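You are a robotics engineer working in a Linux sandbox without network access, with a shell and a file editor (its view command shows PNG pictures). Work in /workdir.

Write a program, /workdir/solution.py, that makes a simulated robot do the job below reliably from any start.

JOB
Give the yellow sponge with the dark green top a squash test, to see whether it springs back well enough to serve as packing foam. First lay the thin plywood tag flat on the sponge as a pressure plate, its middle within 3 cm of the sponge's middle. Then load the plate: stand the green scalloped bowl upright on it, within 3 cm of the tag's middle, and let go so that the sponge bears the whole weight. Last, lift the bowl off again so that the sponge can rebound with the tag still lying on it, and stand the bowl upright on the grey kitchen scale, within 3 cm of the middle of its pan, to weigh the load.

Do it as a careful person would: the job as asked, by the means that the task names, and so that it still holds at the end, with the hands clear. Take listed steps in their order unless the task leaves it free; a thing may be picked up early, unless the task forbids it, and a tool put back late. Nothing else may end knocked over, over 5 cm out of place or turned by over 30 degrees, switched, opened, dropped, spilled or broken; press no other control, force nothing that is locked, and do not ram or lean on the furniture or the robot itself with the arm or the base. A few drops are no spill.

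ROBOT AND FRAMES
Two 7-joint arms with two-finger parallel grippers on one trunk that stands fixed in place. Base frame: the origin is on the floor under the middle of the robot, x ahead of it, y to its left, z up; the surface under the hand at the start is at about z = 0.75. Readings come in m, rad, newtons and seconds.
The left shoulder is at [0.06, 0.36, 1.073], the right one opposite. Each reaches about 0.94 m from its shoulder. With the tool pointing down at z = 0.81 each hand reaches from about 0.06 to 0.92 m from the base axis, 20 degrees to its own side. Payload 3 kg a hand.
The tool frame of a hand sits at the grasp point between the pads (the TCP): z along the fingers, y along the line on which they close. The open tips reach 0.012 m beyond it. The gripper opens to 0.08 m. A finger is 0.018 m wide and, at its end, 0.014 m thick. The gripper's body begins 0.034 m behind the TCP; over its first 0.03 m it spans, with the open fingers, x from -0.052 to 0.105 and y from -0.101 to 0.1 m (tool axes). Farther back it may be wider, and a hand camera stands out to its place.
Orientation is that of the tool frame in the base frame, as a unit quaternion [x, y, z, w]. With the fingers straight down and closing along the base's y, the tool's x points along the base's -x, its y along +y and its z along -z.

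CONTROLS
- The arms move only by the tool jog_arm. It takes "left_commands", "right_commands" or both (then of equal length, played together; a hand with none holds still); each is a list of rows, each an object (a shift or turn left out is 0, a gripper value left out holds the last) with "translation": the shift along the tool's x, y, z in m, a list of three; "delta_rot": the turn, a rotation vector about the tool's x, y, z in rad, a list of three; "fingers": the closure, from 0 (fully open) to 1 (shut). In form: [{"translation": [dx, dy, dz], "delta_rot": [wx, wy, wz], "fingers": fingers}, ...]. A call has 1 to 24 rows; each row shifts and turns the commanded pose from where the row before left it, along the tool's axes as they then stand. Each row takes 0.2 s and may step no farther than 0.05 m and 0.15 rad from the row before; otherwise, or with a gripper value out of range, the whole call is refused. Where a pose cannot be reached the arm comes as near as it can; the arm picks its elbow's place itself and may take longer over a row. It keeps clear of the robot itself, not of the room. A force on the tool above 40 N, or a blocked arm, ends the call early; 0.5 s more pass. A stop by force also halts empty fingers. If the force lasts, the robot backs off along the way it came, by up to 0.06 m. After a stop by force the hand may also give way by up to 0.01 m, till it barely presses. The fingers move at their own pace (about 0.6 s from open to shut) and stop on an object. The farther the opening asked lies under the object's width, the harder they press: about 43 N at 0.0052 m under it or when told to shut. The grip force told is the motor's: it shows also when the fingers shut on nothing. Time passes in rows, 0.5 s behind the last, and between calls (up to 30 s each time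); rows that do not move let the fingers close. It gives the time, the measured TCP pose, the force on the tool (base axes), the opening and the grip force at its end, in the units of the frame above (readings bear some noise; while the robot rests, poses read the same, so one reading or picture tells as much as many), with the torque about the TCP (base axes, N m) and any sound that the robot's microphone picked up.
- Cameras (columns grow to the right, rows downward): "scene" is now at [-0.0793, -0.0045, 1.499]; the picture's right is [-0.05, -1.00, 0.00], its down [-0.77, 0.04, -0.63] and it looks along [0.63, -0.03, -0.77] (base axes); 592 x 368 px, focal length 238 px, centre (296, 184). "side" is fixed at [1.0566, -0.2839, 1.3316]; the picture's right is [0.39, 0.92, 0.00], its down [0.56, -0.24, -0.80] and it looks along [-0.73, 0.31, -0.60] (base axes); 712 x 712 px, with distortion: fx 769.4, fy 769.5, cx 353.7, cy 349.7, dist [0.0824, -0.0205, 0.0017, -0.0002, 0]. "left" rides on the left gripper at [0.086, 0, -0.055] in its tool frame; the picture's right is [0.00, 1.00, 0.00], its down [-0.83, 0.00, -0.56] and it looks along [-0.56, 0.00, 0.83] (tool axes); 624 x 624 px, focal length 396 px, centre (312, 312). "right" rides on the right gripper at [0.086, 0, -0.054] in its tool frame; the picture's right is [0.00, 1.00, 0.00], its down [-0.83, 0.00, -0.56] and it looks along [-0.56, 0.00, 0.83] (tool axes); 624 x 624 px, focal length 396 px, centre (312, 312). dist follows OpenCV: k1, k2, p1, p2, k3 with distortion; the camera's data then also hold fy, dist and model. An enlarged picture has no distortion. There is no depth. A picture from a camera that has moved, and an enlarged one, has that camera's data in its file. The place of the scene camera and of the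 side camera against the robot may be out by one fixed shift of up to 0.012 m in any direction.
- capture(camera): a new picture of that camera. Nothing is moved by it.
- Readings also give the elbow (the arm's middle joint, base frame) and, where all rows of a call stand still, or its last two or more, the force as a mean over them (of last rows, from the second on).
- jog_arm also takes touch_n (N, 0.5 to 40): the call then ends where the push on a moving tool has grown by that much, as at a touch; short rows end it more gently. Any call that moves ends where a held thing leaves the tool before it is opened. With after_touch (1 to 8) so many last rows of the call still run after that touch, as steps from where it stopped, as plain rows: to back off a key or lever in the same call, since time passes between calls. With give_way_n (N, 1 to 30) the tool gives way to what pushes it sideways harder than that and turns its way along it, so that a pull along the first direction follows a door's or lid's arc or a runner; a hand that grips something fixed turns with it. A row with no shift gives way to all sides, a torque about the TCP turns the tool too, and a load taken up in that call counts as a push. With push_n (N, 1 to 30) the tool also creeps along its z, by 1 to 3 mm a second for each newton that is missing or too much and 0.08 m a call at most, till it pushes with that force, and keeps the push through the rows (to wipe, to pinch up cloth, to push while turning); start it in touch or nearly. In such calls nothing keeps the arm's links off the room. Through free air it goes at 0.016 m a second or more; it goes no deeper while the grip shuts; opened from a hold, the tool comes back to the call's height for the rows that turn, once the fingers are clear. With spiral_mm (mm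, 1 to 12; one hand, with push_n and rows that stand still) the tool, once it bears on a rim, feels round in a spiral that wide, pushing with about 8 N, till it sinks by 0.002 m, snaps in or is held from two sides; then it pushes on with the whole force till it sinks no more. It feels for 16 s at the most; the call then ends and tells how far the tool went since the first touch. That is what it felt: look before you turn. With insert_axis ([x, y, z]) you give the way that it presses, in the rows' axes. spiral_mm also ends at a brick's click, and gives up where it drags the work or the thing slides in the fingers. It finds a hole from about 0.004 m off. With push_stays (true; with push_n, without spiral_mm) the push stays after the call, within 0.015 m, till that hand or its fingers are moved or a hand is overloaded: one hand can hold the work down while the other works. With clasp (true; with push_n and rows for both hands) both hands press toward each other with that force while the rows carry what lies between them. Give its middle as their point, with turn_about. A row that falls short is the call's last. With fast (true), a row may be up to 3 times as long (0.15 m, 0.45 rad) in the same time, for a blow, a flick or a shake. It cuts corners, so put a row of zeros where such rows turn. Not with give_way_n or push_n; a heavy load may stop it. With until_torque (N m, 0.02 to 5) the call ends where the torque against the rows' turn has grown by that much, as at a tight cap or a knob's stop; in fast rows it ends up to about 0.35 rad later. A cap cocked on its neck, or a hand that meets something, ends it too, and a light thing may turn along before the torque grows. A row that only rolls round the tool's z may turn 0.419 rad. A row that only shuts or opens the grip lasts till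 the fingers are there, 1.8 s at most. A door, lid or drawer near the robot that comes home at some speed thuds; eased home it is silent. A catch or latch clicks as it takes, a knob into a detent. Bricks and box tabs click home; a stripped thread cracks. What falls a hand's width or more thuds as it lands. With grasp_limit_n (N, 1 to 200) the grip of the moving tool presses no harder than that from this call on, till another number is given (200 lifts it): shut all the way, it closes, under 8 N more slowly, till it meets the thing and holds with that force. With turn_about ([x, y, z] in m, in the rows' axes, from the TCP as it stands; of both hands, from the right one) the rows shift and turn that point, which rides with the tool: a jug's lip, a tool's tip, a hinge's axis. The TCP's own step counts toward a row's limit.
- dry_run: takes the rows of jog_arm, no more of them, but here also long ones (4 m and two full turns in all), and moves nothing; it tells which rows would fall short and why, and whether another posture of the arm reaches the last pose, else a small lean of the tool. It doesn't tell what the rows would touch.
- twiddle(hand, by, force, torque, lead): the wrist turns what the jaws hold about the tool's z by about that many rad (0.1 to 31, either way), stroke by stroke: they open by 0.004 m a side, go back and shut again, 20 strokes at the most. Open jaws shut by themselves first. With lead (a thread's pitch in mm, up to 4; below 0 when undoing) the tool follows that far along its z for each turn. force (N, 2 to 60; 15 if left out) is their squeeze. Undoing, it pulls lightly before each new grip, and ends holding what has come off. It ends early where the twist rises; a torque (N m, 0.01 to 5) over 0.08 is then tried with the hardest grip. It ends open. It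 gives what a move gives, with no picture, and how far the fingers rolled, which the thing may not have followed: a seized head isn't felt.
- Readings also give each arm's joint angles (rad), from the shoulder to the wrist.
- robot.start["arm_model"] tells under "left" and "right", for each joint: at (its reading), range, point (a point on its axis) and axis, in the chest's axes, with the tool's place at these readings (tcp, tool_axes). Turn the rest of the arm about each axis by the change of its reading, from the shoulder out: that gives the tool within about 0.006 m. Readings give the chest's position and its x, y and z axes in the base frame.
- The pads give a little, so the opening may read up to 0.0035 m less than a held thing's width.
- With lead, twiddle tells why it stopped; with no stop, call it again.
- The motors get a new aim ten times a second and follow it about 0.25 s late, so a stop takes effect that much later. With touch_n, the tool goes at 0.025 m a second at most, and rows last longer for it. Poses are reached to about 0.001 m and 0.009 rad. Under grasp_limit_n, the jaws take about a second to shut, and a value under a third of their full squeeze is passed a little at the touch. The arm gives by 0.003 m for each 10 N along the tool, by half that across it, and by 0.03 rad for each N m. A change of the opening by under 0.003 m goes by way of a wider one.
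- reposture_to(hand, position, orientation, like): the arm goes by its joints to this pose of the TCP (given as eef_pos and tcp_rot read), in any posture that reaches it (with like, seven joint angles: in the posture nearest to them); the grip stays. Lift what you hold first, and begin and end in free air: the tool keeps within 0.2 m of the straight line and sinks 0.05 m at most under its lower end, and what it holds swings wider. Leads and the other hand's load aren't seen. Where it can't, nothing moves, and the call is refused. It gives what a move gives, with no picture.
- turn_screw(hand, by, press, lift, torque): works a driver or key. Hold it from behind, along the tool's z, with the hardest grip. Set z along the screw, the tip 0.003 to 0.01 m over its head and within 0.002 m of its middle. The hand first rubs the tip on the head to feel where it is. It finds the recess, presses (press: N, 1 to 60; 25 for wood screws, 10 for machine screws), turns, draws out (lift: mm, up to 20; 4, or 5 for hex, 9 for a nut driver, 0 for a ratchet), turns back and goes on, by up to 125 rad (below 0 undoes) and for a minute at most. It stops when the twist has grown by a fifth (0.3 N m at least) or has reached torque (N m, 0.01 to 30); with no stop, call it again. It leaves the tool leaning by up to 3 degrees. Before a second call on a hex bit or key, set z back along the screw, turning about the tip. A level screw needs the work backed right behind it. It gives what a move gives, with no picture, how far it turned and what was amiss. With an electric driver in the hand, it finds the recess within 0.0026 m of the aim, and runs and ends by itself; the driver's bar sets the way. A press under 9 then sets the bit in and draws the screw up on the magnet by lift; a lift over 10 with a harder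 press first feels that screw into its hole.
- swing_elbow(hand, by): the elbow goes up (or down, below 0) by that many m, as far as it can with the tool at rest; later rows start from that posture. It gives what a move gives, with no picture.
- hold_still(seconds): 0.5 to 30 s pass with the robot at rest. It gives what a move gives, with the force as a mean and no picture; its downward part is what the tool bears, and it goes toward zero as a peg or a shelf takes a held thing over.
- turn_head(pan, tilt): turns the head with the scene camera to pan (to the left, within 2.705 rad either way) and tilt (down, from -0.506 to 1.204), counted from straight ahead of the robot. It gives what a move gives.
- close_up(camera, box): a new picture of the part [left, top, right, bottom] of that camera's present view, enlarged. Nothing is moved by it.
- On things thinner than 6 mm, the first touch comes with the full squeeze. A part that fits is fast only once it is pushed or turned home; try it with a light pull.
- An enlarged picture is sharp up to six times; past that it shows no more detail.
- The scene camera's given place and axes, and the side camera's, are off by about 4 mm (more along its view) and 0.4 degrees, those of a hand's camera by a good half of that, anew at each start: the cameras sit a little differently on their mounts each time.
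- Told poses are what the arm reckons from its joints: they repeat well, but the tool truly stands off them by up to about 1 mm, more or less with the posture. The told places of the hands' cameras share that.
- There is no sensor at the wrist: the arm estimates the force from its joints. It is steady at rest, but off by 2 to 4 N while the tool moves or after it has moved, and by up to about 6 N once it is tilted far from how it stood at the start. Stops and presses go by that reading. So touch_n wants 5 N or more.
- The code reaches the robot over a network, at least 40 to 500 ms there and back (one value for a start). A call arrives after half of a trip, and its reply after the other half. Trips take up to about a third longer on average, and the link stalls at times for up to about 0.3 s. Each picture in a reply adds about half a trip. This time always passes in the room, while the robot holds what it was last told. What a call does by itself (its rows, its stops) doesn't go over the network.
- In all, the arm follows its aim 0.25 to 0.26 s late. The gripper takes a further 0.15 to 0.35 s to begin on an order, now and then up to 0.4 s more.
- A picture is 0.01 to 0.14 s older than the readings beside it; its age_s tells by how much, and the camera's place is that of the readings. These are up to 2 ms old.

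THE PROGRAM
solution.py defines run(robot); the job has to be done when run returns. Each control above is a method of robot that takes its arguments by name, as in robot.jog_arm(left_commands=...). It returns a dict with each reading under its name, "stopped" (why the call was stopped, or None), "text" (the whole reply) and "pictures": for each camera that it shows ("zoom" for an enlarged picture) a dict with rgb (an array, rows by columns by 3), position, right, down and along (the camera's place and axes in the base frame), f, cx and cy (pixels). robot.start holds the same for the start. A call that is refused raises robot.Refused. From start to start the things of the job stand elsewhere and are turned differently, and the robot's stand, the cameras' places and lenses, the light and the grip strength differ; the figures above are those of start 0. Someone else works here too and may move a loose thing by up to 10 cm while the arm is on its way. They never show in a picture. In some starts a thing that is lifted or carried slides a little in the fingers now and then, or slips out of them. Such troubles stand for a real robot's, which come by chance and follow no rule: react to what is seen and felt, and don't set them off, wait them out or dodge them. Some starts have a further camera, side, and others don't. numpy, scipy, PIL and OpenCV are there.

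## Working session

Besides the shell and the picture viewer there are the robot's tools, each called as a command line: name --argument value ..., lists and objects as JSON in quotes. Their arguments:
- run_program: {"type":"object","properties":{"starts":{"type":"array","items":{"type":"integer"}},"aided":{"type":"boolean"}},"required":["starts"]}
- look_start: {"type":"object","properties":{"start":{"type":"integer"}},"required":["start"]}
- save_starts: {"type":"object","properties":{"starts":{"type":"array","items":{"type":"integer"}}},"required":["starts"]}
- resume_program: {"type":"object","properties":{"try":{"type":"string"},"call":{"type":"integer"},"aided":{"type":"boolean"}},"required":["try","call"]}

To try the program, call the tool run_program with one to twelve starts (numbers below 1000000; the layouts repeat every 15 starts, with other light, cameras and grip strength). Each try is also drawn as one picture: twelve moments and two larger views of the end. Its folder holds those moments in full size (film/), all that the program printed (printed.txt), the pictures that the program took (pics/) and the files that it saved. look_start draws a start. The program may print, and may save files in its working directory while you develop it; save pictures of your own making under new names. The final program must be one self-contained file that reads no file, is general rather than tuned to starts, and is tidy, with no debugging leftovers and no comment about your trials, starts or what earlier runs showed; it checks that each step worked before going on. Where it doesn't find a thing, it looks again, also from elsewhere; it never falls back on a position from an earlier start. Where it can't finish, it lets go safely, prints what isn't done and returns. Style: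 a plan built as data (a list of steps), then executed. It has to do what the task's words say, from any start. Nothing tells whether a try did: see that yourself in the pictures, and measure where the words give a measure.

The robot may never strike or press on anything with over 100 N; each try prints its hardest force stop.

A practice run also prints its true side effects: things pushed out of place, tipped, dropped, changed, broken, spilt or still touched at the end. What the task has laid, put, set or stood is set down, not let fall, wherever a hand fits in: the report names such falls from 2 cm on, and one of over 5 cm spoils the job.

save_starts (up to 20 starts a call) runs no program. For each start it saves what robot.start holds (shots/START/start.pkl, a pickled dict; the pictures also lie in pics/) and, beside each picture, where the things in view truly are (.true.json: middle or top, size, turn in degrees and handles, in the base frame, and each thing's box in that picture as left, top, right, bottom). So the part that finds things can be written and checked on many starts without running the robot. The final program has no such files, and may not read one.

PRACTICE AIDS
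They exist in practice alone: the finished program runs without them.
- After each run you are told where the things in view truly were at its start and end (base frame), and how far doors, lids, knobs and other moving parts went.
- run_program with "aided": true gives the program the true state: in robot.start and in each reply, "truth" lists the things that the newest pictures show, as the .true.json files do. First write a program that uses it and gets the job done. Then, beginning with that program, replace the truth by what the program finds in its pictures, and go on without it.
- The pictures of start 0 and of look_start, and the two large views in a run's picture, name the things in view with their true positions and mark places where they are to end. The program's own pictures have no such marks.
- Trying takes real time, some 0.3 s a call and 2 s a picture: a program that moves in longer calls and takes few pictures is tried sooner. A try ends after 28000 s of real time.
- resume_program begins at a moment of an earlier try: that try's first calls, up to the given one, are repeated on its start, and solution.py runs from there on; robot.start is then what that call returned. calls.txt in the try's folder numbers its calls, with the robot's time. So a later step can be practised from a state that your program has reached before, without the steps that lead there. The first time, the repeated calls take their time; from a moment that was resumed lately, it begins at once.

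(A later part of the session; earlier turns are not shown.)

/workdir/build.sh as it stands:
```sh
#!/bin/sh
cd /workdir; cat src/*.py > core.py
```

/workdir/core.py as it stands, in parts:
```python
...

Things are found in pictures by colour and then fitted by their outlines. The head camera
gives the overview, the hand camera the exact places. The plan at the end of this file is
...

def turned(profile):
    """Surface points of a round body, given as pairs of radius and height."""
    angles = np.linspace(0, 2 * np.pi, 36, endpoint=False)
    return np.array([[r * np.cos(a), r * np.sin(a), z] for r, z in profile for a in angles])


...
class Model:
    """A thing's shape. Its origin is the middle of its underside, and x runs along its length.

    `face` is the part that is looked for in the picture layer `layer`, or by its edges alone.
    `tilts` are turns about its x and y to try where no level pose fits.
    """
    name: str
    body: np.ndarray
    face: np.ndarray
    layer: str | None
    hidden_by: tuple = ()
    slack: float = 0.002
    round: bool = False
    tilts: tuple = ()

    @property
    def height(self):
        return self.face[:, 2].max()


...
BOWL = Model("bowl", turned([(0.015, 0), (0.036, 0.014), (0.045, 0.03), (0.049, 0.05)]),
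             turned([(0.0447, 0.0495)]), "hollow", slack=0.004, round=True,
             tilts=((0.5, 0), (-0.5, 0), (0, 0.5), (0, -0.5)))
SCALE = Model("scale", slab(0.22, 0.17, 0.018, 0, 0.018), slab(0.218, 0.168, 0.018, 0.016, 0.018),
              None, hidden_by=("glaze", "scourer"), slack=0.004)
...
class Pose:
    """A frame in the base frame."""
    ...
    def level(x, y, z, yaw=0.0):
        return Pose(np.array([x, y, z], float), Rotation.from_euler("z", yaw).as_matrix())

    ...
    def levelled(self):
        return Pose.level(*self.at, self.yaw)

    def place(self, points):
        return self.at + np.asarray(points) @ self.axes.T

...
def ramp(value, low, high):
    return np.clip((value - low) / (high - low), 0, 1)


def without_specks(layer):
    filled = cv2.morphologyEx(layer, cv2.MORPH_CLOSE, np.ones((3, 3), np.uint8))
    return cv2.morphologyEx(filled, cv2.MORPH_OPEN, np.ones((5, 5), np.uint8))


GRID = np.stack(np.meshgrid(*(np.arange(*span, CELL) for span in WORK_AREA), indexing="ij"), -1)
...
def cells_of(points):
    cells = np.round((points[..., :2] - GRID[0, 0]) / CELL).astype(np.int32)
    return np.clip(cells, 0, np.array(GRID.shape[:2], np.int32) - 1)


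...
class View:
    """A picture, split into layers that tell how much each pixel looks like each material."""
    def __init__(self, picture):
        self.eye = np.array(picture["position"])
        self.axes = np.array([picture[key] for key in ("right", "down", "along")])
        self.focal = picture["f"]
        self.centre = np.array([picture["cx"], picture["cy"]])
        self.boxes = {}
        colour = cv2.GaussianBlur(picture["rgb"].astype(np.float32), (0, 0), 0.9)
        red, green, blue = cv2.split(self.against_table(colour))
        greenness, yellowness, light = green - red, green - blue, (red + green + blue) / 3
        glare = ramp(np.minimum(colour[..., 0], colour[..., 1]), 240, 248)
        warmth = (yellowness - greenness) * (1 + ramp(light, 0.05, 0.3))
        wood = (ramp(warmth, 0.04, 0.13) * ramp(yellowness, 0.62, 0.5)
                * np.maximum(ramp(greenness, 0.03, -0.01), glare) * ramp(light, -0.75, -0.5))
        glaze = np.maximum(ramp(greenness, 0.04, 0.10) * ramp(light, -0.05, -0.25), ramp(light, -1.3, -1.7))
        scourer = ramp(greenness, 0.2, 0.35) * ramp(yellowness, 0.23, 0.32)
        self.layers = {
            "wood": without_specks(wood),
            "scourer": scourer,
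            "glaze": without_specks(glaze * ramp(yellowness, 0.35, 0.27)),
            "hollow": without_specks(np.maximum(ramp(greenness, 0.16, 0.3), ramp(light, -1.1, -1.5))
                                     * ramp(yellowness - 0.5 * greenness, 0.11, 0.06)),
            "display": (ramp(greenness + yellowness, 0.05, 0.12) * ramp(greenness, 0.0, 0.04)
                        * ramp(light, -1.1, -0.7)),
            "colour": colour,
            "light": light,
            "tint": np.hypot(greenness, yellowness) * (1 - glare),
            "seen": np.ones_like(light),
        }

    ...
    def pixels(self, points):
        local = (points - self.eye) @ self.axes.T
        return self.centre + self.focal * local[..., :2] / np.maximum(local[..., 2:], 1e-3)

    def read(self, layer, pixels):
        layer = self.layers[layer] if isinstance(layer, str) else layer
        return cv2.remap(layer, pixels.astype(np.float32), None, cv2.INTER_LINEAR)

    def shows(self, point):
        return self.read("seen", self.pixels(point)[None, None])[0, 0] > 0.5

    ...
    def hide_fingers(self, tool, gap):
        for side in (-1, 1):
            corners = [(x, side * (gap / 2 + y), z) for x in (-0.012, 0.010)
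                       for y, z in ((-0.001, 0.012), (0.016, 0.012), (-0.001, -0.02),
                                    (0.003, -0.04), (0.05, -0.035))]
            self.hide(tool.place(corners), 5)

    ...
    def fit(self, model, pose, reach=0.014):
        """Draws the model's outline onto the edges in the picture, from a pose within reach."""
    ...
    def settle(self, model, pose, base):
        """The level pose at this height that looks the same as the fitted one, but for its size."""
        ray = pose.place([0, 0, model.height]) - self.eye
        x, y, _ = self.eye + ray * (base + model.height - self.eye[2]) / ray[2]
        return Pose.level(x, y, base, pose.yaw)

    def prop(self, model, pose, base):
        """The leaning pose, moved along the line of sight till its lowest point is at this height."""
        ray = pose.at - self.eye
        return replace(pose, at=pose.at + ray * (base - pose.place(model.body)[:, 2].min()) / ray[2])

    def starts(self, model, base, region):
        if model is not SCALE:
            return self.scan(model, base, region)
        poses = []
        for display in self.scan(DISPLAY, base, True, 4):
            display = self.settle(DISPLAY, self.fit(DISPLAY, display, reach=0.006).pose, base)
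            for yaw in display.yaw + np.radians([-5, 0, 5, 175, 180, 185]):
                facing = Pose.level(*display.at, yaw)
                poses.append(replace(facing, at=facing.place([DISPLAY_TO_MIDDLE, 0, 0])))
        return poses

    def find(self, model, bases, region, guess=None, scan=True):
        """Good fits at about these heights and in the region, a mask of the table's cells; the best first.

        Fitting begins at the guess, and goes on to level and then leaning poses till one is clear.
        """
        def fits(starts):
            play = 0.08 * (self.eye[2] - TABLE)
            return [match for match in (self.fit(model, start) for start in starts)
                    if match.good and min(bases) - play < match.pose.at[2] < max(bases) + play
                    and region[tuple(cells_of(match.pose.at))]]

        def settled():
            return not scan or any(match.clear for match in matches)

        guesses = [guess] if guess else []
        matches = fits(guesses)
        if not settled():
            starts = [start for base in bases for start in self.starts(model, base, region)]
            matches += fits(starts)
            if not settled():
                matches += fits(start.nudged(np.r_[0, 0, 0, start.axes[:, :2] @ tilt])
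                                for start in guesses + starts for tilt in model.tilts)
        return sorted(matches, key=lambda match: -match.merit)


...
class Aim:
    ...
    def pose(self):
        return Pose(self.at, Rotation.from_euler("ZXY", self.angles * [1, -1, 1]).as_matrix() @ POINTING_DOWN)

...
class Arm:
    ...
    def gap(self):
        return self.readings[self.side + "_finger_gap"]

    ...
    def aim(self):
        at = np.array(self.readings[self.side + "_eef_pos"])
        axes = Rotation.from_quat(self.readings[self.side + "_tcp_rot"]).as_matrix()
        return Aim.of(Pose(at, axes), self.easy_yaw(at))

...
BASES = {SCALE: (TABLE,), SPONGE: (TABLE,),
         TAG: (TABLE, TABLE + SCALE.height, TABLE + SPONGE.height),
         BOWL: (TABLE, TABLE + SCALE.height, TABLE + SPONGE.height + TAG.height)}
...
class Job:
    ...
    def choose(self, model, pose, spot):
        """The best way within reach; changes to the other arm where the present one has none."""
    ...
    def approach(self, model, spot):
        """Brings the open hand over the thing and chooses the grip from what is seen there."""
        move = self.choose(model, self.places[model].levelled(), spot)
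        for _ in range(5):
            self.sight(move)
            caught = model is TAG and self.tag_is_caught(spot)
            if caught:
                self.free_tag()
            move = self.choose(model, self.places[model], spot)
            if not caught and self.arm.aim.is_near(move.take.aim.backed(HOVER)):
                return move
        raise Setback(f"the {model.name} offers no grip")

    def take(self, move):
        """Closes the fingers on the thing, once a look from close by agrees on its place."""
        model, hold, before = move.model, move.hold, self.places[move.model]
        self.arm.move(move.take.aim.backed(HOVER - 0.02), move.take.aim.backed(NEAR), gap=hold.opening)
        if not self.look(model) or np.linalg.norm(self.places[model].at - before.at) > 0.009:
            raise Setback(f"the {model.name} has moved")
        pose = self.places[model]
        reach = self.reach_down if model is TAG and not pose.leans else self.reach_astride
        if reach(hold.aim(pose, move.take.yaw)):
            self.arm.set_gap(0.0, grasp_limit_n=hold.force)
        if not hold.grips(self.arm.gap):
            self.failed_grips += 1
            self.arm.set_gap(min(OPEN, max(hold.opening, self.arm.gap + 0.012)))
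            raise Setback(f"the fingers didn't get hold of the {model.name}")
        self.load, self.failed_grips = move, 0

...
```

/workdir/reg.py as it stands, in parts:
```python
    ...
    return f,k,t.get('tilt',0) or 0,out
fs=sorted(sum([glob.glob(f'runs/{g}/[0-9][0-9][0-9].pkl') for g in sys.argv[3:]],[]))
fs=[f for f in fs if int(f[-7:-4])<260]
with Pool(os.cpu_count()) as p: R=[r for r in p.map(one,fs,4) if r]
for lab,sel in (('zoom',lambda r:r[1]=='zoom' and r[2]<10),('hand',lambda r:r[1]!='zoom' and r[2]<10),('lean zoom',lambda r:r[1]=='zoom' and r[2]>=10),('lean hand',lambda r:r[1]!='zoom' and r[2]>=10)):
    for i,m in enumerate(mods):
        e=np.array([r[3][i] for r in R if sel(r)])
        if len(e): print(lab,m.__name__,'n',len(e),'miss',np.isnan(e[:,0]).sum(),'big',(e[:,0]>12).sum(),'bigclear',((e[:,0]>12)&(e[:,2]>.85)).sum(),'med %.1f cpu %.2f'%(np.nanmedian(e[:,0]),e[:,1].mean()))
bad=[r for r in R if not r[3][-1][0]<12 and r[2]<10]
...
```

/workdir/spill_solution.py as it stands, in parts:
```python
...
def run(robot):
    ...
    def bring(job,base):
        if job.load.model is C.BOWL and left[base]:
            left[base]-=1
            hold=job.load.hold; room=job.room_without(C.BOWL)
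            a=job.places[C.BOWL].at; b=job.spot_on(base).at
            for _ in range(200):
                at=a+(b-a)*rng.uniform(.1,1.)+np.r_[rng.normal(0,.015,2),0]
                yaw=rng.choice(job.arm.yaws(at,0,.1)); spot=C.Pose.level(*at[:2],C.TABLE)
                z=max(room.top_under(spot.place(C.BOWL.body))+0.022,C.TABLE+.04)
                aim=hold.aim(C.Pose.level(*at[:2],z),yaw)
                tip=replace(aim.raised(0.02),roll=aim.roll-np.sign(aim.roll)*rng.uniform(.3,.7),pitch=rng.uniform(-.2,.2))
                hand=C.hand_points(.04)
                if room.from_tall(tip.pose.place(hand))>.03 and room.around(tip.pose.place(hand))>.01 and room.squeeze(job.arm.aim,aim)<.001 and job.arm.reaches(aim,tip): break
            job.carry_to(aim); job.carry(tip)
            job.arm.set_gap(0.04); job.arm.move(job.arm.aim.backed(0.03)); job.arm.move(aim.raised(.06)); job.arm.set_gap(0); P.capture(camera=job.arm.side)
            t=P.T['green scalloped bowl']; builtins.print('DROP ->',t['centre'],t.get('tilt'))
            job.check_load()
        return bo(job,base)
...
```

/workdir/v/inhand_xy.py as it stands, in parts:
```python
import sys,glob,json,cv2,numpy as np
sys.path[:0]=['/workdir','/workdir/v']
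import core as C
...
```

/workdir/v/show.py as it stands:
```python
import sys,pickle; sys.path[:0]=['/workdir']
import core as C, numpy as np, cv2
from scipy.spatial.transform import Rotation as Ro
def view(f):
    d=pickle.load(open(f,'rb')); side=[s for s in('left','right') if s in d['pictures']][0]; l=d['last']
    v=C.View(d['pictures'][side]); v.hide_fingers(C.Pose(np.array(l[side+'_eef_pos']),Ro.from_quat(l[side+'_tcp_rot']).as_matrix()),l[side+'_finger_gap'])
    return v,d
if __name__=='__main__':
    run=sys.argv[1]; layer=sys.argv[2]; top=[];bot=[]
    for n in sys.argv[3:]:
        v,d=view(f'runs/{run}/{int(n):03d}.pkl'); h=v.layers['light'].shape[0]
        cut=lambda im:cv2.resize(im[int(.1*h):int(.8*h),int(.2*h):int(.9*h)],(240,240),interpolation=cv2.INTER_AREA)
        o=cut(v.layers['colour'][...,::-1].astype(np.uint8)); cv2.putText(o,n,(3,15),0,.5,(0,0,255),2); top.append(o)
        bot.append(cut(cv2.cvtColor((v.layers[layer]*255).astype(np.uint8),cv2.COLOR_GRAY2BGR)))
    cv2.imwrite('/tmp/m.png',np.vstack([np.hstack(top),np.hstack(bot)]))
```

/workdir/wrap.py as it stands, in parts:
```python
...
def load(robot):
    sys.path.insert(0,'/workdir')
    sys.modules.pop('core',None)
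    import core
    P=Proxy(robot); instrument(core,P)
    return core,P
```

```bash
cd /workdir && cp core.py /tmp/coreA.py && python - <<'E'
s=open('core.py').read()
old=s[s.index('            "hollow": without_specks('):s.index('            "display": (')]
new='''            "hollow": without_specks(np.maximum(hollow, ramp(light, -1.6, -1.9) * ramp(greenness, 0.15, 0.05))),
'''
s=s.replace(old,new).replace('''        self.layers = {
''','''        hollow = (np.maximum(ramp(greenness, 0.16, 0.3), ramp(light, -1.1, -1.5))
                  * ramp(yellowness - 0.5 * greenness, 0.11, 0.06))
        self.layers = {
''')
open('/tmp/coreB.py','w').write(s)
E
cat > v/reg_bowl.py <<'E'
import sys; sys.path[:0]=['/workdir','/tmp']
import pickle,numpy as np,glob,importlib,time,cv2,os
from multiprocessing import Pool
from scipy.spatial.transform import Rotation as Ro
cv2.setNumThreads(1)
mods=[importlib.import_module(m) for m in sys.argv[1].split(',')]
def one(f):
    d=pickle.load(open(f,'rb'))
    if 'last' not in d or not d.get('truth') or 'where' not in d: return
    k=list(d['pictures'])[0]; l=d['last']
    t=[t for t in d['truth'] if t['name']=='green scalloped bowl']
    if k=='scene' or not t: return
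    t=t[0]; c=np.array(t['centre'])
    if k!='zoom' and l[k+'_finger_gap']<0.02: return
    out=[]
    for C in mods:
        M=C.BOWL; v=C.View(d['pictures'][k])
        if k!='zoom':
            v.hide_fingers(C.Pose(np.array(l[k+'_eef_pos']),Ro.from_quat(l[k+'_tcp_rot']).as_matrix()),l[k+'_finger_gap'])
            if not v.shows(c) or np.linalg.norm(c-v.eye)>.45: return
        region=np.linalg.norm(C.GRID-c[:2],axis=2)<(2 if k=='zoom' else 0.135)
        g=None if k=='zoom' else C.Pose.level(*(c[:2]+np.random.default_rng(int(f[-7:-4])).normal(0,.006,2)),c[2]-.025)
        ms=v.find(M,C.BASES[M],region,g)
        if not ms: out.append((np.nan,np.nan,0)); continue
        p=ms[0].pose; tl=t.get('tilt',0) or 0
        q=v.prop(M,p,.768 if c[2]>.79 else .75) if tl>10 else v.settle(M,p,c[2]-.025)
        out.append((np.hypot(*(q.place([0,0,.025])-c)[:2])*1000,abs(np.degrees(p.tilt)-tl),ms[0].support))
    return f,k,t.get('tilt',0) or 0,out
fs=sorted(sum([glob.glob(f'runs/{g}/[0-9][0-9][0-9].pkl') for g in sys.argv[2:]],[]))
with Pool(2) as p: R=[r for r in p.map(one,fs,4) if r]
for lab,sel in (('zoom',lambda r:r[1]=='zoom' and r[2]<10),('hand',lambda r:r[1]!='zoom' and r[2]<10),('lean zoom',lambda r:r[1]=='zoom' and r[2]>=10),('lean hand',lambda r:r[1]!='zoom' and r[2]>=10)):
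    for i,m in enumerate(mods):
        e=np.array([r[3][i] for r in R if sel(r)])
        if len(e): print(lab,m.__name__,'n',len(e),'miss',np.isnan(e[:,0]).sum(),'big',(e[:,0]>(12 if 'zoom' in lab else 6)).sum(),'huge',(e[:,0]>25).sum(),'tilt off',(e[:,1]>10).sum(),'med %.1f'%np.nanmedian(e[:,0]),'unclear',(e[:,2]<=.85).sum())
pickle.dump(R,open('/tmp/R.pkl','wb'))
E
ls runs/*/*.pkl | cut -d/ -f2 | cut -d_ -f1 | uniq -c | tr '\n' ' '; time python v/reg_bowl.py coreA,coreB '02*' '01[0-8]*'
```

```text
      7 002       9 003       8 004      60 005     225 006      27 008      52 009      39 010     117 011     210 012      45 013      72 014     297 015     100 016     109 017      54 021      32 022     119 024     182 025 zoom coreA n 91 miss 0 big 41 huge 5 tilt off 4 med 9.2 unclear 2
zoom coreB n 91 miss 0 big 41 huge 5 tilt off 4 med 9.2 unclear 1
hand coreA n 255 miss 0 big 7 huge 0 tilt off 1 med 2.6 unclear 2
hand coreB n 255 miss 0 big 6 huge 0 tilt off 0 med 2.6 unclear 2
lean zoom coreA n 15 miss 13 big 2 huge 2 tilt off 2 med 704.7 unclear 13
lean zoom coreB n 15 miss 13 big 0 huge 0 tilt off 0 med 6.0 unclear 13
lean hand coreA n 209 miss 59 big 48 huge 1 tilt off 18 med 4.6 unclear 65
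lean hand coreB n 209 miss 39 big 46 huge 1 tilt off 18 med 3.9 unclear 42
real	1m40.409s
user	3m1.471s
sys	0m14.165s
```

```bash
cd /workdir && python - <<'E'
import pickle,numpy as np
R=pickle.load(open('/tmp/R.pkl','rb'))
for f,k,tl,o in R:
    if tl<10 and (o[1][0]>(20 if k=='zoom' else 6) or o[1][1]>10): print(f,k,tl,np.round(o[1],2))
E
```

```text
runs/010_start1/008.pkl left 0 [11.32  6.73  0.97]
runs/010_start1/011.pkl left 0 [6.94 1.08 1.  ]
runs/011_start12/080.pkl left 0 [6.6  1.26 0.93]
runs/011_start12/103.pkl left 0 [6.84 1.52 0.89]
runs/011_start12/126.pkl left 0 [6.14 1.11 0.91]
runs/012_start11/073.pkl zoom 0 [2.07503e+03 1.30200e+01 9.00000e-01]
runs/012_start11/088.pkl zoom 0 [2.078e+03 1.277e+01 9.000e-01]
runs/012_start11/103.pkl zoom 0 [2.08238e+03 1.26600e+01 8.50000e-01]
runs/012_start11/118.pkl zoom 0 [2.07592e+03 1.39600e+01 8.50000e-01]
runs/012_start11/133.pkl zoom 0 [2.0765e+03 7.0100e+00 8.8000e-01]
runs/024_start1/008.pkl left 0 [6.06 0.58 0.94]
```

```bash
cd /workdir && python - <<'E'
import pickle,numpy as np,sys
sys.path.insert(0,'/tmp'); import coreB as C
for n in ('004','073'):
    d=pickle.load(open(f'runs/012_start11/{n}.pkl','rb'))
    print([t for t in d['truth'] if 'bowl' in t['name']])
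    v=C.View(d['pictures']['zoom']); print([(m.pose.at.round(3),m.support) for m in v.find(C.BOWL,C.BASES[C.BOWL],np.ones(C.GRID.shape[:2],bool))[:2]])
E
```

```text
[{'name': 'green scalloped bowl', 'centre': [0.573, 0.135, 0.775], 'size': [0.096, 0.096, 0.05], 'yaw': -78.0, 'tilt': 0, 'foot_top_z': [0.75, 0.8]}]Traceback (most recent call last):
  File "<stdin>", line 6, in <module>
KeyError: 'zoom'
```

```bash
cd /workdir && python - <<'E'
import pickle,numpy as np,sys,cv2
sys.path.insert(0,'/tmp'); import coreB as C
d=pickle.load(open(f'runs/012_start11/073.pkl','rb'))
print([t for t in d['truth'] if 'bowl' in t['name'] or 'tag' in t['name'] or 'sponge' in t['name']])
v=C.View(d['pictures']['zoom']); print([(m.pose.at.round(3),m.support) for m in v.find(C.BOWL,C.BASES[C.BOWL],np.ones(C.GRID.shape[:2],bool))[:2]])
cv2.imwrite('/tmp/m.png',d['pictures']['zoom']['rgb'][...,::-1])
E
grep -n "##" runs/012_start11/log.txt | head
```

```text
[{'name': 'plywood gift tag', 'centre': [0.372, -0.132, 0.784], 'size': [0.085, 0.048, 0.003], 'yaw': 16.0, 'tilt': 0, 'foot_top_z': [0.782, 0.785]}, {'name': 'sponge', 'centre': [0.379, -0.132, 0.766], 'corners': [[0.329, -0.113, 0.767], [0.343, -0.172, 0.767], [0.43, -0.151, 0.753], [0.416, -0.093, 0.779]], 'top_z': 0.782}, {'name': 'green scalloped bowl', 'centre': [0.302, -0.798, 0.025], 'size': [0.096, 0.096, 0.05], 'yaw': -125.0, 'tilt': 0, 'foot_top_z': [0.0, 0.05]}]
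[(array([0.499, 0.507, 0.766]), np.float64(0.9)), (array([0.485, 0.492, 0.782]), np.float64(0.9024390243902439))]
10:## done: find the four things
28:## setback: the tag slipped out of the fingers
48:## setback: the tag slipped out of the fingers
77:## done: lay the tag on the sponge
98:## setback: the bowl slipped out of the fingers
132:## setback: can't see the bowl
165:## setback: can't see the bowl
198:## setback: can't see the bowl
231:## setback: can't see the bowl
254:## setback: the bowl wasn't where it had been
```

View /tmp/m.png

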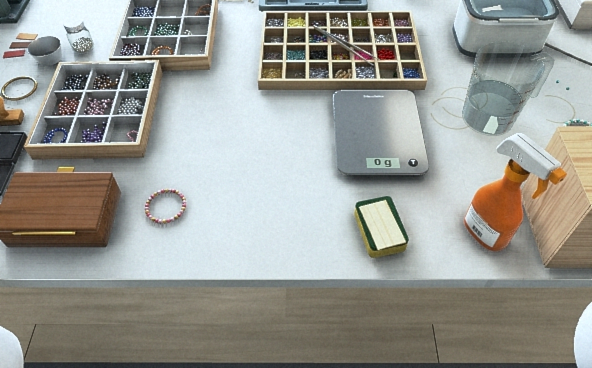

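```bash
cd /workdir && python - <<'E'
p='src/b_vision.py'
import glob
for p in glob.glob('src/*.py'):
    s=o=open(p).read()
    if '"hollow": without_specks(' in s:
        old=s[s.index('            "hollow": without_specks('):s.index('            "display": (')]
        s=s.replace(old,'''            "hollow": without_specks(np.maximum(hollow, mirroring)),
''').replace('''        self.layers = {
''','''        hollow = (np.maximum(ramp(greenness, 0.16, 0.3), ramp(light, -1.1, -1.5))
                  * ramp(yellowness - 0.5 * greenness, 0.11, 0.06))
        mirroring = ramp(light, -1.6, -1.9) * ramp(greenness, 0.15, 0.05)
        self.layers = {
''')
    s=s.replace('''    `tilts` are turns about its x and y to try where no level pose fits.
''','''    `tilts` are turns about its x and y to try where no level pose fits; `steepest` is the most it can lean.
''')
    s=s.replace('''    tilts: tuple = ()

''','''    tilts: tuple = ()
    steepest: float = np.pi

''')
    s=s.replace("tilts=((0.5, 0), (-0.5, 0), (0, 0.5), (0, -0.5)))","tilts=((0.5, 0), (-0.5, 0), (0, 0.5), (0, -0.5)), steepest=0.9)")
    s=s.replace('''                    if match.good and min(bases) - play < match.pose.at[2] < max(bases) + play
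                    and region[tuple(cells_of(match.pose.at))]]''','''                    if match.good and min(bases) - play < match.pose.at[2] < max(bases) + play
                    and match.pose.tilt < model.steepest and region[tuple(cells_of(match.pose.at))]]''')
    s=s.replace('''        move = self.choose(model, self.places[model].levelled(), spot)
''','''        pose = self.places[model]
        move = self.choose(model, pose if model is BOWL else pose.levelled(), spot)
''')
    if s!=o: open(p,'w').write(s); print(p)
E
./build.sh; cp core.py /tmp/coreC.py; python v/reg_bowl.py coreB,coreC '024*' '025*'; python - <<'E'
import pickle,numpy as np
R=pickle.load(open('/tmp/R.pkl','rb'))
print([(f[5:-4],*np.round(o[1][:2]).tolist()) for f,k,tl,o in R if tl>10 and (o[1][0]>10 or o[1][1]>10)])
E
```

```text
src/b_vision.py
src/e_job.py
zoom coreB n 6 miss 0 big 2 huge 0 tilt off 0 med 9.2 unclear 0
zoom coreC n 6 miss 0 big 2 huge 0 tilt off 0 med 9.2 unclear 0
hand coreB n 56 miss 0 big 1 huge 0 tilt off 0 med 2.7 unclear 0
hand coreC n 56 miss 0 big 1 huge 0 tilt off 0 med 2.7 unclear 0
lean zoom coreB n 3 miss 1 big 0 huge 0 tilt off 0 med 6.0 unclear 1
lean zoom coreC n 3 miss 1 big 0 huge 0 tilt off 0 med 6.0 unclear 1
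lean hand coreB n 168 miss 15 big 44 huge 0 tilt off 18 med 3.9 unclear 17
lean hand coreC n 168 miss 15 big 44 huge 0 tilt off 18 med 3.9 unclear 17
[('024_start1/027', 17.0, 7.0), ('024_start1/029', 11.0, 24.0), ('024_start1/061', 13.0, 15.0), ('024_start1/097', 15.0, 18.0), ('024_start1/099', 9.0, 14.0), ('024_start1/130', 12.0, 22.0), ('024_start1/165', 23.0, 2.0), ('024_start1/167', 11.0, 23.0), ('024_start1/169', 14.0, 0.0), ('024_start2/073', 7.0, 22.0), ('024_start2/074', 7.0, 20.0), ('024_start2/098', 4.0, 23.0), ('024_start2/159', 4.0, 24.0), ('024_start2/198', 7.0, 15.0), ('025_start11/116', 17.0, 21.0), ('025_start11/119', 17.0, 11.0), ('025_start11/126', 16.0, 8.0), ('025_start11/129', 13.0, 17.0), ('025_start11/132', 12.0, 10.0), ('025_start11/135', 9.0, 36.0), ('025_start11/138', 14.0, 4.0), ('025_start11/143', 14.0, 13.0), ('025_start11/146', 12.0, 7.0), ('025_start11/149', 11.0, 41.0), ('025_start11/152', 13.0, 4.0), ('025_start11/155', 7.0, 24.0), ('025_start11/159', 14.0, 8.0), ('025_start3/113', 16.0, 0.0)]
```

```bash
cd /workdir && cat > v/flutes.py <<'E'
import sys,pickle; sys.path[:0]=['/workdir','/workdir/v']
import core as C, numpy as np, cv2
from show import view
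from multiprocessing import Pool
cv2.setNumThreads(1)
def axis_by_flutes(v,pose,share=0.85,depth=0.04):
    rim=pose.place([0,0,C.BOWL.height])
    mask=np.zeros(v.layers['light'].shape,np.uint8)
    cv2.fillConvexPoly(mask,cv2.convexHull(v.pixels(pose.place(C.BOWL.face*[share,share,1])).astype(np.int32)),1)
    at=np.argwhere(mask)[:,::-1].astype(float)
    g=np.stack(np.gradient(v.layers['light'])[::-1],-1)[mask>0]
    g=g/(np.linalg.norm(g,axis=1,keepdims=True)+0.02)
    x=np.linalg.lstsq(g,(g*at).sum(1),rcond=None)[0]
    for _ in range(4):
        d=at-x; w=1/(1+(((g*d).sum(1)/(np.linalg.norm(g,axis=1)*np.linalg.norm(d,axis=1)+1e-9))/0.3)**2)
        x=np.linalg.lstsq(g*w[:,None],(g*at).sum(1)*w,rcond=None)[0]
    ray=np.r_[(x-v.centre)/v.focal,1]@v.axes; ray/=np.linalg.norm(ray)
    t=(rim-v.eye)@ray; off=rim-v.eye-t*ray
    a=off-ray*np.sqrt(max(0,depth**2-off@off)); return a/np.linalg.norm(a)
def one(r):
    f,k,tl,o=r
    if k=='zoom' or np.isnan(o[-1][0]): return
    v,d=view(f); c=np.array([t for t in d['truth'] if 'bowl' in t['name']][0]['centre'])
    g=C.Pose.level(*(c[:2]+np.random.default_rng(int(f[-7:-4])).normal(0,.006,2)),c[2]-.025)
    m=v.find(C.BOWL,C.BASES[C.BOWL],np.linalg.norm(C.GRID-c[:2],axis=2)<.135,g)[0]
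    los=v.eye-m.pose.place([0,0,.05]); los/=np.linalg.norm(los)
    a=axis_by_flutes(v,m.pose); n=m.pose.axes[:,2]; mir=2*(n@los)*los-n
    D=lambda u,w:np.degrees(np.arccos(np.clip(u@w,-1,1)))
    return f[5:-4],tl,o[-1][0],D(n,los),D(n,C.UP),D(mir,C.UP),D(a,C.UP),D(a,n),D(a,mir)
if __name__=='__main__':
    R=pickle.load(open('/tmp/R.pkl','rb'))
    with Pool(2) as p: Q=[q for q in p.map(one,R,4) if q]
    up=np.array([q[1:] for q in Q if q[1]<10]); print('upright: flute tilt',np.percentile(up[:,5],[50,90,100]).round(),'prefers mirror',(up[:,7]<up[:,6]).sum(),'of',len(up))
    ok=np.array([q[1:] for q in Q if q[1]>10 and q[2]<8 and abs(q[4]-q[1])<8]); print('tipped, right fit: angle to flutes',np.percentile(ok[:,6],[50,90,100]).round(),'prefers mirror',(ok[:,7]<ok[:,6]).sum(),'of',len(ok))
    print('err rel fit mirror flutes')
    for q in Q:
        if q[1]>10 and (q[2]>10 or abs(q[4]-q[1])>10): print(q[0],np.round(q[2:7]).astype(int),end='; ')
E
python v/flutes.py
```

```text
upright: flute tilt [12. 16. 53.] prefers mirror 0 of 56
tipped, right fit: angle to flutes [15. 70. 79.] prefers mirror 4 of 121
err rel fit mirror flutes
024_start1/027 [17 17 35 38 44]; 024_start1/029 [11 13 18 43 44]; 024_start1/061 [13 10 27 39 45]; 024_start1/097 [15 17 25 43 44]; 024_start1/099 [ 9 17 29 40 45]; 024_start1/130 [12 14 21 45 42]; 024_start1/165 [23 33 45 44 43]; 024_start1/167 [11 12 20 43 44]; 024_start1/169 [14 32 43 45 44]; 024_start2/073 [ 7 18 22 47 43]; 024_start2/074 [ 7 17 24 45 43]; 024_start2/098 [ 4 14 19 46 43]; 024_start2/159 [ 4 14 18 45 41]; 024_start2/198 [ 7 13 27 41 41]; 025_start11/116 [17 33 21 46 38]; 025_start11/119 [17 34 31 46 42]; 025_start11/126 [16 26 34 37 41]; 025_start11/129 [13 24 25 45 42]; 025_start11/132 [12 24 32 44 41]; 025_start11/135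 [ 9 21  6 47 41]; 025_start11/138 [14 24 38 43 42]; 025_start11/143 [14 26 29 44 41]; 025_start11/146 [12 22 35 41 41]; 025_start11/149 [11 22  1 44 40]; 025_start11/152 [13 24 38 43 42]; 025_start11/155 [ 7 13 18 43 41]; 025_start11/159 [14 22 34 38 42]; 025_start3/113 [16 36 42 45 41]; 
```

```bash
cd /workdir && cat > v/flutes2.py <<'E'
import sys,pickle; sys.path[:0]=['/workdir','/workdir/v']
import core as C, numpy as np, cv2
from show import view
from multiprocessing import Pool
from scipy.spatial.transform import Rotation
cv2.setNumThreads(1)
def wall(n,lo,hi,m):
    a=np.linspace(0,2*np.pi,m,endpoint=False); s=np.linspace(lo,hi,n)
    return np.array([[[0.045*np.sin(t)*np.cos(b),0.045*np.sin(t)*np.sin(b),0.05-0.044*np.cos(t)] for b in a] for t in s])
W=[wall(12,.35,1.25,144),wall(24,.3,1.3,144),wall(8,.4,1.2,72)]
def misA(v,pose,w):
    l=v.read('light',v.pixels(pose.place(w)))
    return np.abs(np.diff(l,axis=0)).mean()/np.abs(np.diff(l,axis=1)).mean()
def misM(v,pose,w):
    l=v.read('light',v.pixels(pose.place(w)))
    return np.median(np.abs(np.diff(l,axis=0)))/np.median(np.abs(np.diff(l,axis=1)))
DISC=C.turned([(r,.05) for r in np.linspace(.005,.038,30)])
def misG(v,pose):
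    px=v.pixels(pose.place(DISC)); out=px-v.pixels(pose.place([0,0,.01]))
    g=v.read(np.dstack(np.gradient(v.layers['light'])[::-1]),px[None])[0]
    return np.mean(np.cos(np.arctan2(*g.T)-np.arctan2(*out.T))**2)
def one(r):
    f,k,tl,o=r
    if k=='zoom' or np.isnan(o[-1][0]): return
    v,d=view(f); c=np.array([t for t in d['truth'] if 'bowl' in t['name']][0]['centre'])
    g=C.Pose.level(*(c[:2]+np.random.default_rng(int(f[-7:-4])).normal(0,.006,2)),c[2]-.025)
    m=v.find(C.BOWL,C.BASES[C.BOWL],np.linalg.norm(C.GRID-c[:2],axis=2)<.135,g)[0]
    rim=m.pose.place([0,0,.05]); los=(v.eye-rim)/np.linalg.norm(v.eye-rim); R=Rotation.from_rotvec(np.pi*los).as_matrix()
    tw=v.fit(C.BOWL,C.Pose(rim+R@(m.pose.at-rim),R@m.pose.axes))
    out=[]
    for x in(m,tw):
        p=x.pose; q=v.prop(C.BOWL,p,.768 if c[2]>.79 else .75) if tl>10 else v.settle(C.BOWL,p,c[2]-.025)
        out.append([np.hypot(*(q.place([0,0,.025])-c)[:2])*1000,abs(np.degrees(p.tilt)-tl),np.degrees(p.tilt),x.good]+[misA(v,p,w) for w in W]+[misM(v,p,W[0]),misG(v,p)])
    return f[5:-4],tl,np.array(out)
if __name__=='__main__':
    R=pickle.load(open('/tmp/R.pkl','rb'))
    with Pool(2) as p: Q=[q for q in p.map(one,R,4) if q]
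    for lab,sel in(('upright',lambda q:q[1]<10),('tipped',lambda q:q[1]>=10)):
        S=[q[2] for q in Q if sel(q)]
        bad=lambda r:r[0]>10 or r[1]>10
        print(lab,len(S),'bad now',sum(bad(s[0]) for s in S),'twin admissible',sum(s[1,2]<51.5 and s[1,3] for s in S))
        for j in range(4,9):
            print('  cue',j,'bad',sum(bad(s[1] if s[1,2]<51.5 and s[1,3] and s[1,j]<s[0,j] else s[0]) for s in S),'prefers twin (any)',sum(s[1,j]<s[0,j] for s in S),'least ratio %.2f'%min(s[1,j]/s[0,j] for s in S))
E
python v/flutes2.py
```

```text
upright 56 bad now 0 twin admissible 2.0
  cue 4 bad 0 prefers twin (any) 0 least ratio 1.03
  cue 5 bad 0 prefers twin (any) 0 least ratio 1.14
  cue 6 bad 0 prefers twin (any) 0 least ratio 1.05
  cue 7 bad 0 prefers twin (any) 0 least ratio 1.11
  cue 8 bad 0 prefers twin (any) 0 least ratio 1.19
tipped 153 bad now 28 twin admissible 45.0
  cue 4 bad 0 prefers twin (any) 33 least ratio 0.51
  cue 5 bad 0 prefers twin (any) 33 least ratio 0.39
  cue 6 bad 0 prefers twin (any) 33 least ratio 0.59
  cue 7 bad 0 prefers twin (any) 39 least ratio 0.48
  cue 8 bad 0 prefers twin (any) 36 least ratio 0.54/workdir/v/flutes2.py:16: RuntimeWarning: invalid value encountered in scalar divide
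  return np.median(np.abs(np.diff(l,axis=0)))/np.median(np.abs(np.diff(l,axis=1)))
```

```bash
cd /workdir && python - <<'E'
import glob
for p in glob.glob('src/*.py'):
    s=o=open(p).read()
    s=s.replace('''def turned(profile):
    """Surface points of a round body, given as pairs of radius and height."""
    angles = np.linspace(0, 2 * np.pi, 36, endpoint=False)''','''def turned(profile, count=36):
    """Surface points of a round body, given as pairs of radius and height."""
    angles = np.linspace(0, 2 * np.pi, count, endpoint=False)''')
    s=s.replace('''SCALE = Model("scale",''','''FLUTES = turned([(0.045 * np.sin(angle), 0.05 - 0.044 * np.cos(angle)) for angle in np.linspace(0.3, 1.3, 24)],
                count=144).reshape(24, 144, 3)
SCALE = Model("scale",''')
    s=s.replace('''    def starts(self, model, base, region):
''','''    def mirrored(self, pose):
        """The bowl's other pose in which its rim looks the same."""
        rim = pose.place([0, 0, BOWL.height])
        turn = Rotation.from_rotvec(np.pi * (rim - self.eye) / np.linalg.norm(rim - self.eye)).as_matrix()
        return Pose(rim + turn @ (pose.at - rim), turn @ pose.axes)

    def flute_misfit(self, match):
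        """Small where the flutes in the picture run to the foot of the fitted bowl."""
        light = self.read("light", self.pixels(match.pose.place(FLUTES)))
        along, across = (np.abs(np.diff(light, axis=axis)).mean() for axis in (0, 1))
        return along / (across + 1e-6)

    def starts(self, model, base, region):
''')
    s=s.replace('''        return sorted(matches, key=lambda match: -match.merit)''','''        matches.sort(key=lambda match: -match.merit)
        if matches and model is BOWL:
            matches[0] = min([matches[0], *fits([self.mirrored(matches[0].pose)])], key=self.flute_misfit)
        return matches''')
    if s!=o: open(p,'w').write(s); print(p)
E
./build.sh; cp core.py /tmp/coreD.py; python v/reg_bowl.py coreC,coreD '02*' '01[0-8]*'; echo '{"salt":2,"load":1,"weigh":2}' > tips.json; cp spill_solution.py solution.py
```

```text
src/b_vision.py
zoom coreC n 91 miss 0 big 41 huge 5 tilt off 4 med 9.2 unclear 1
zoom coreD n 91 miss 0 big 41 huge 5 tilt off 4 med 9.2 unclear 1
hand coreC n 255 miss 0 big 6 huge 0 tilt off 0 med 2.6 unclear 2
hand coreD n 255 miss 0 big 6 huge 0 tilt off 0 med 2.6 unclear 2
lean zoom coreC n 15 miss 13 big 0 huge 0 tilt off 0 med 6.0 unclear 13
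lean zoom coreD n 15 miss 13 big 0 huge 0 tilt off 0 med 6.0 unclear 13
lean hand coreC n 209 miss 39 big 46 huge 1 tilt off 18 med 3.9 unclear 42
lean hand coreD n 209 miss 39 big 26 huge 1 tilt off 0 med 3.3 unclear 42
```

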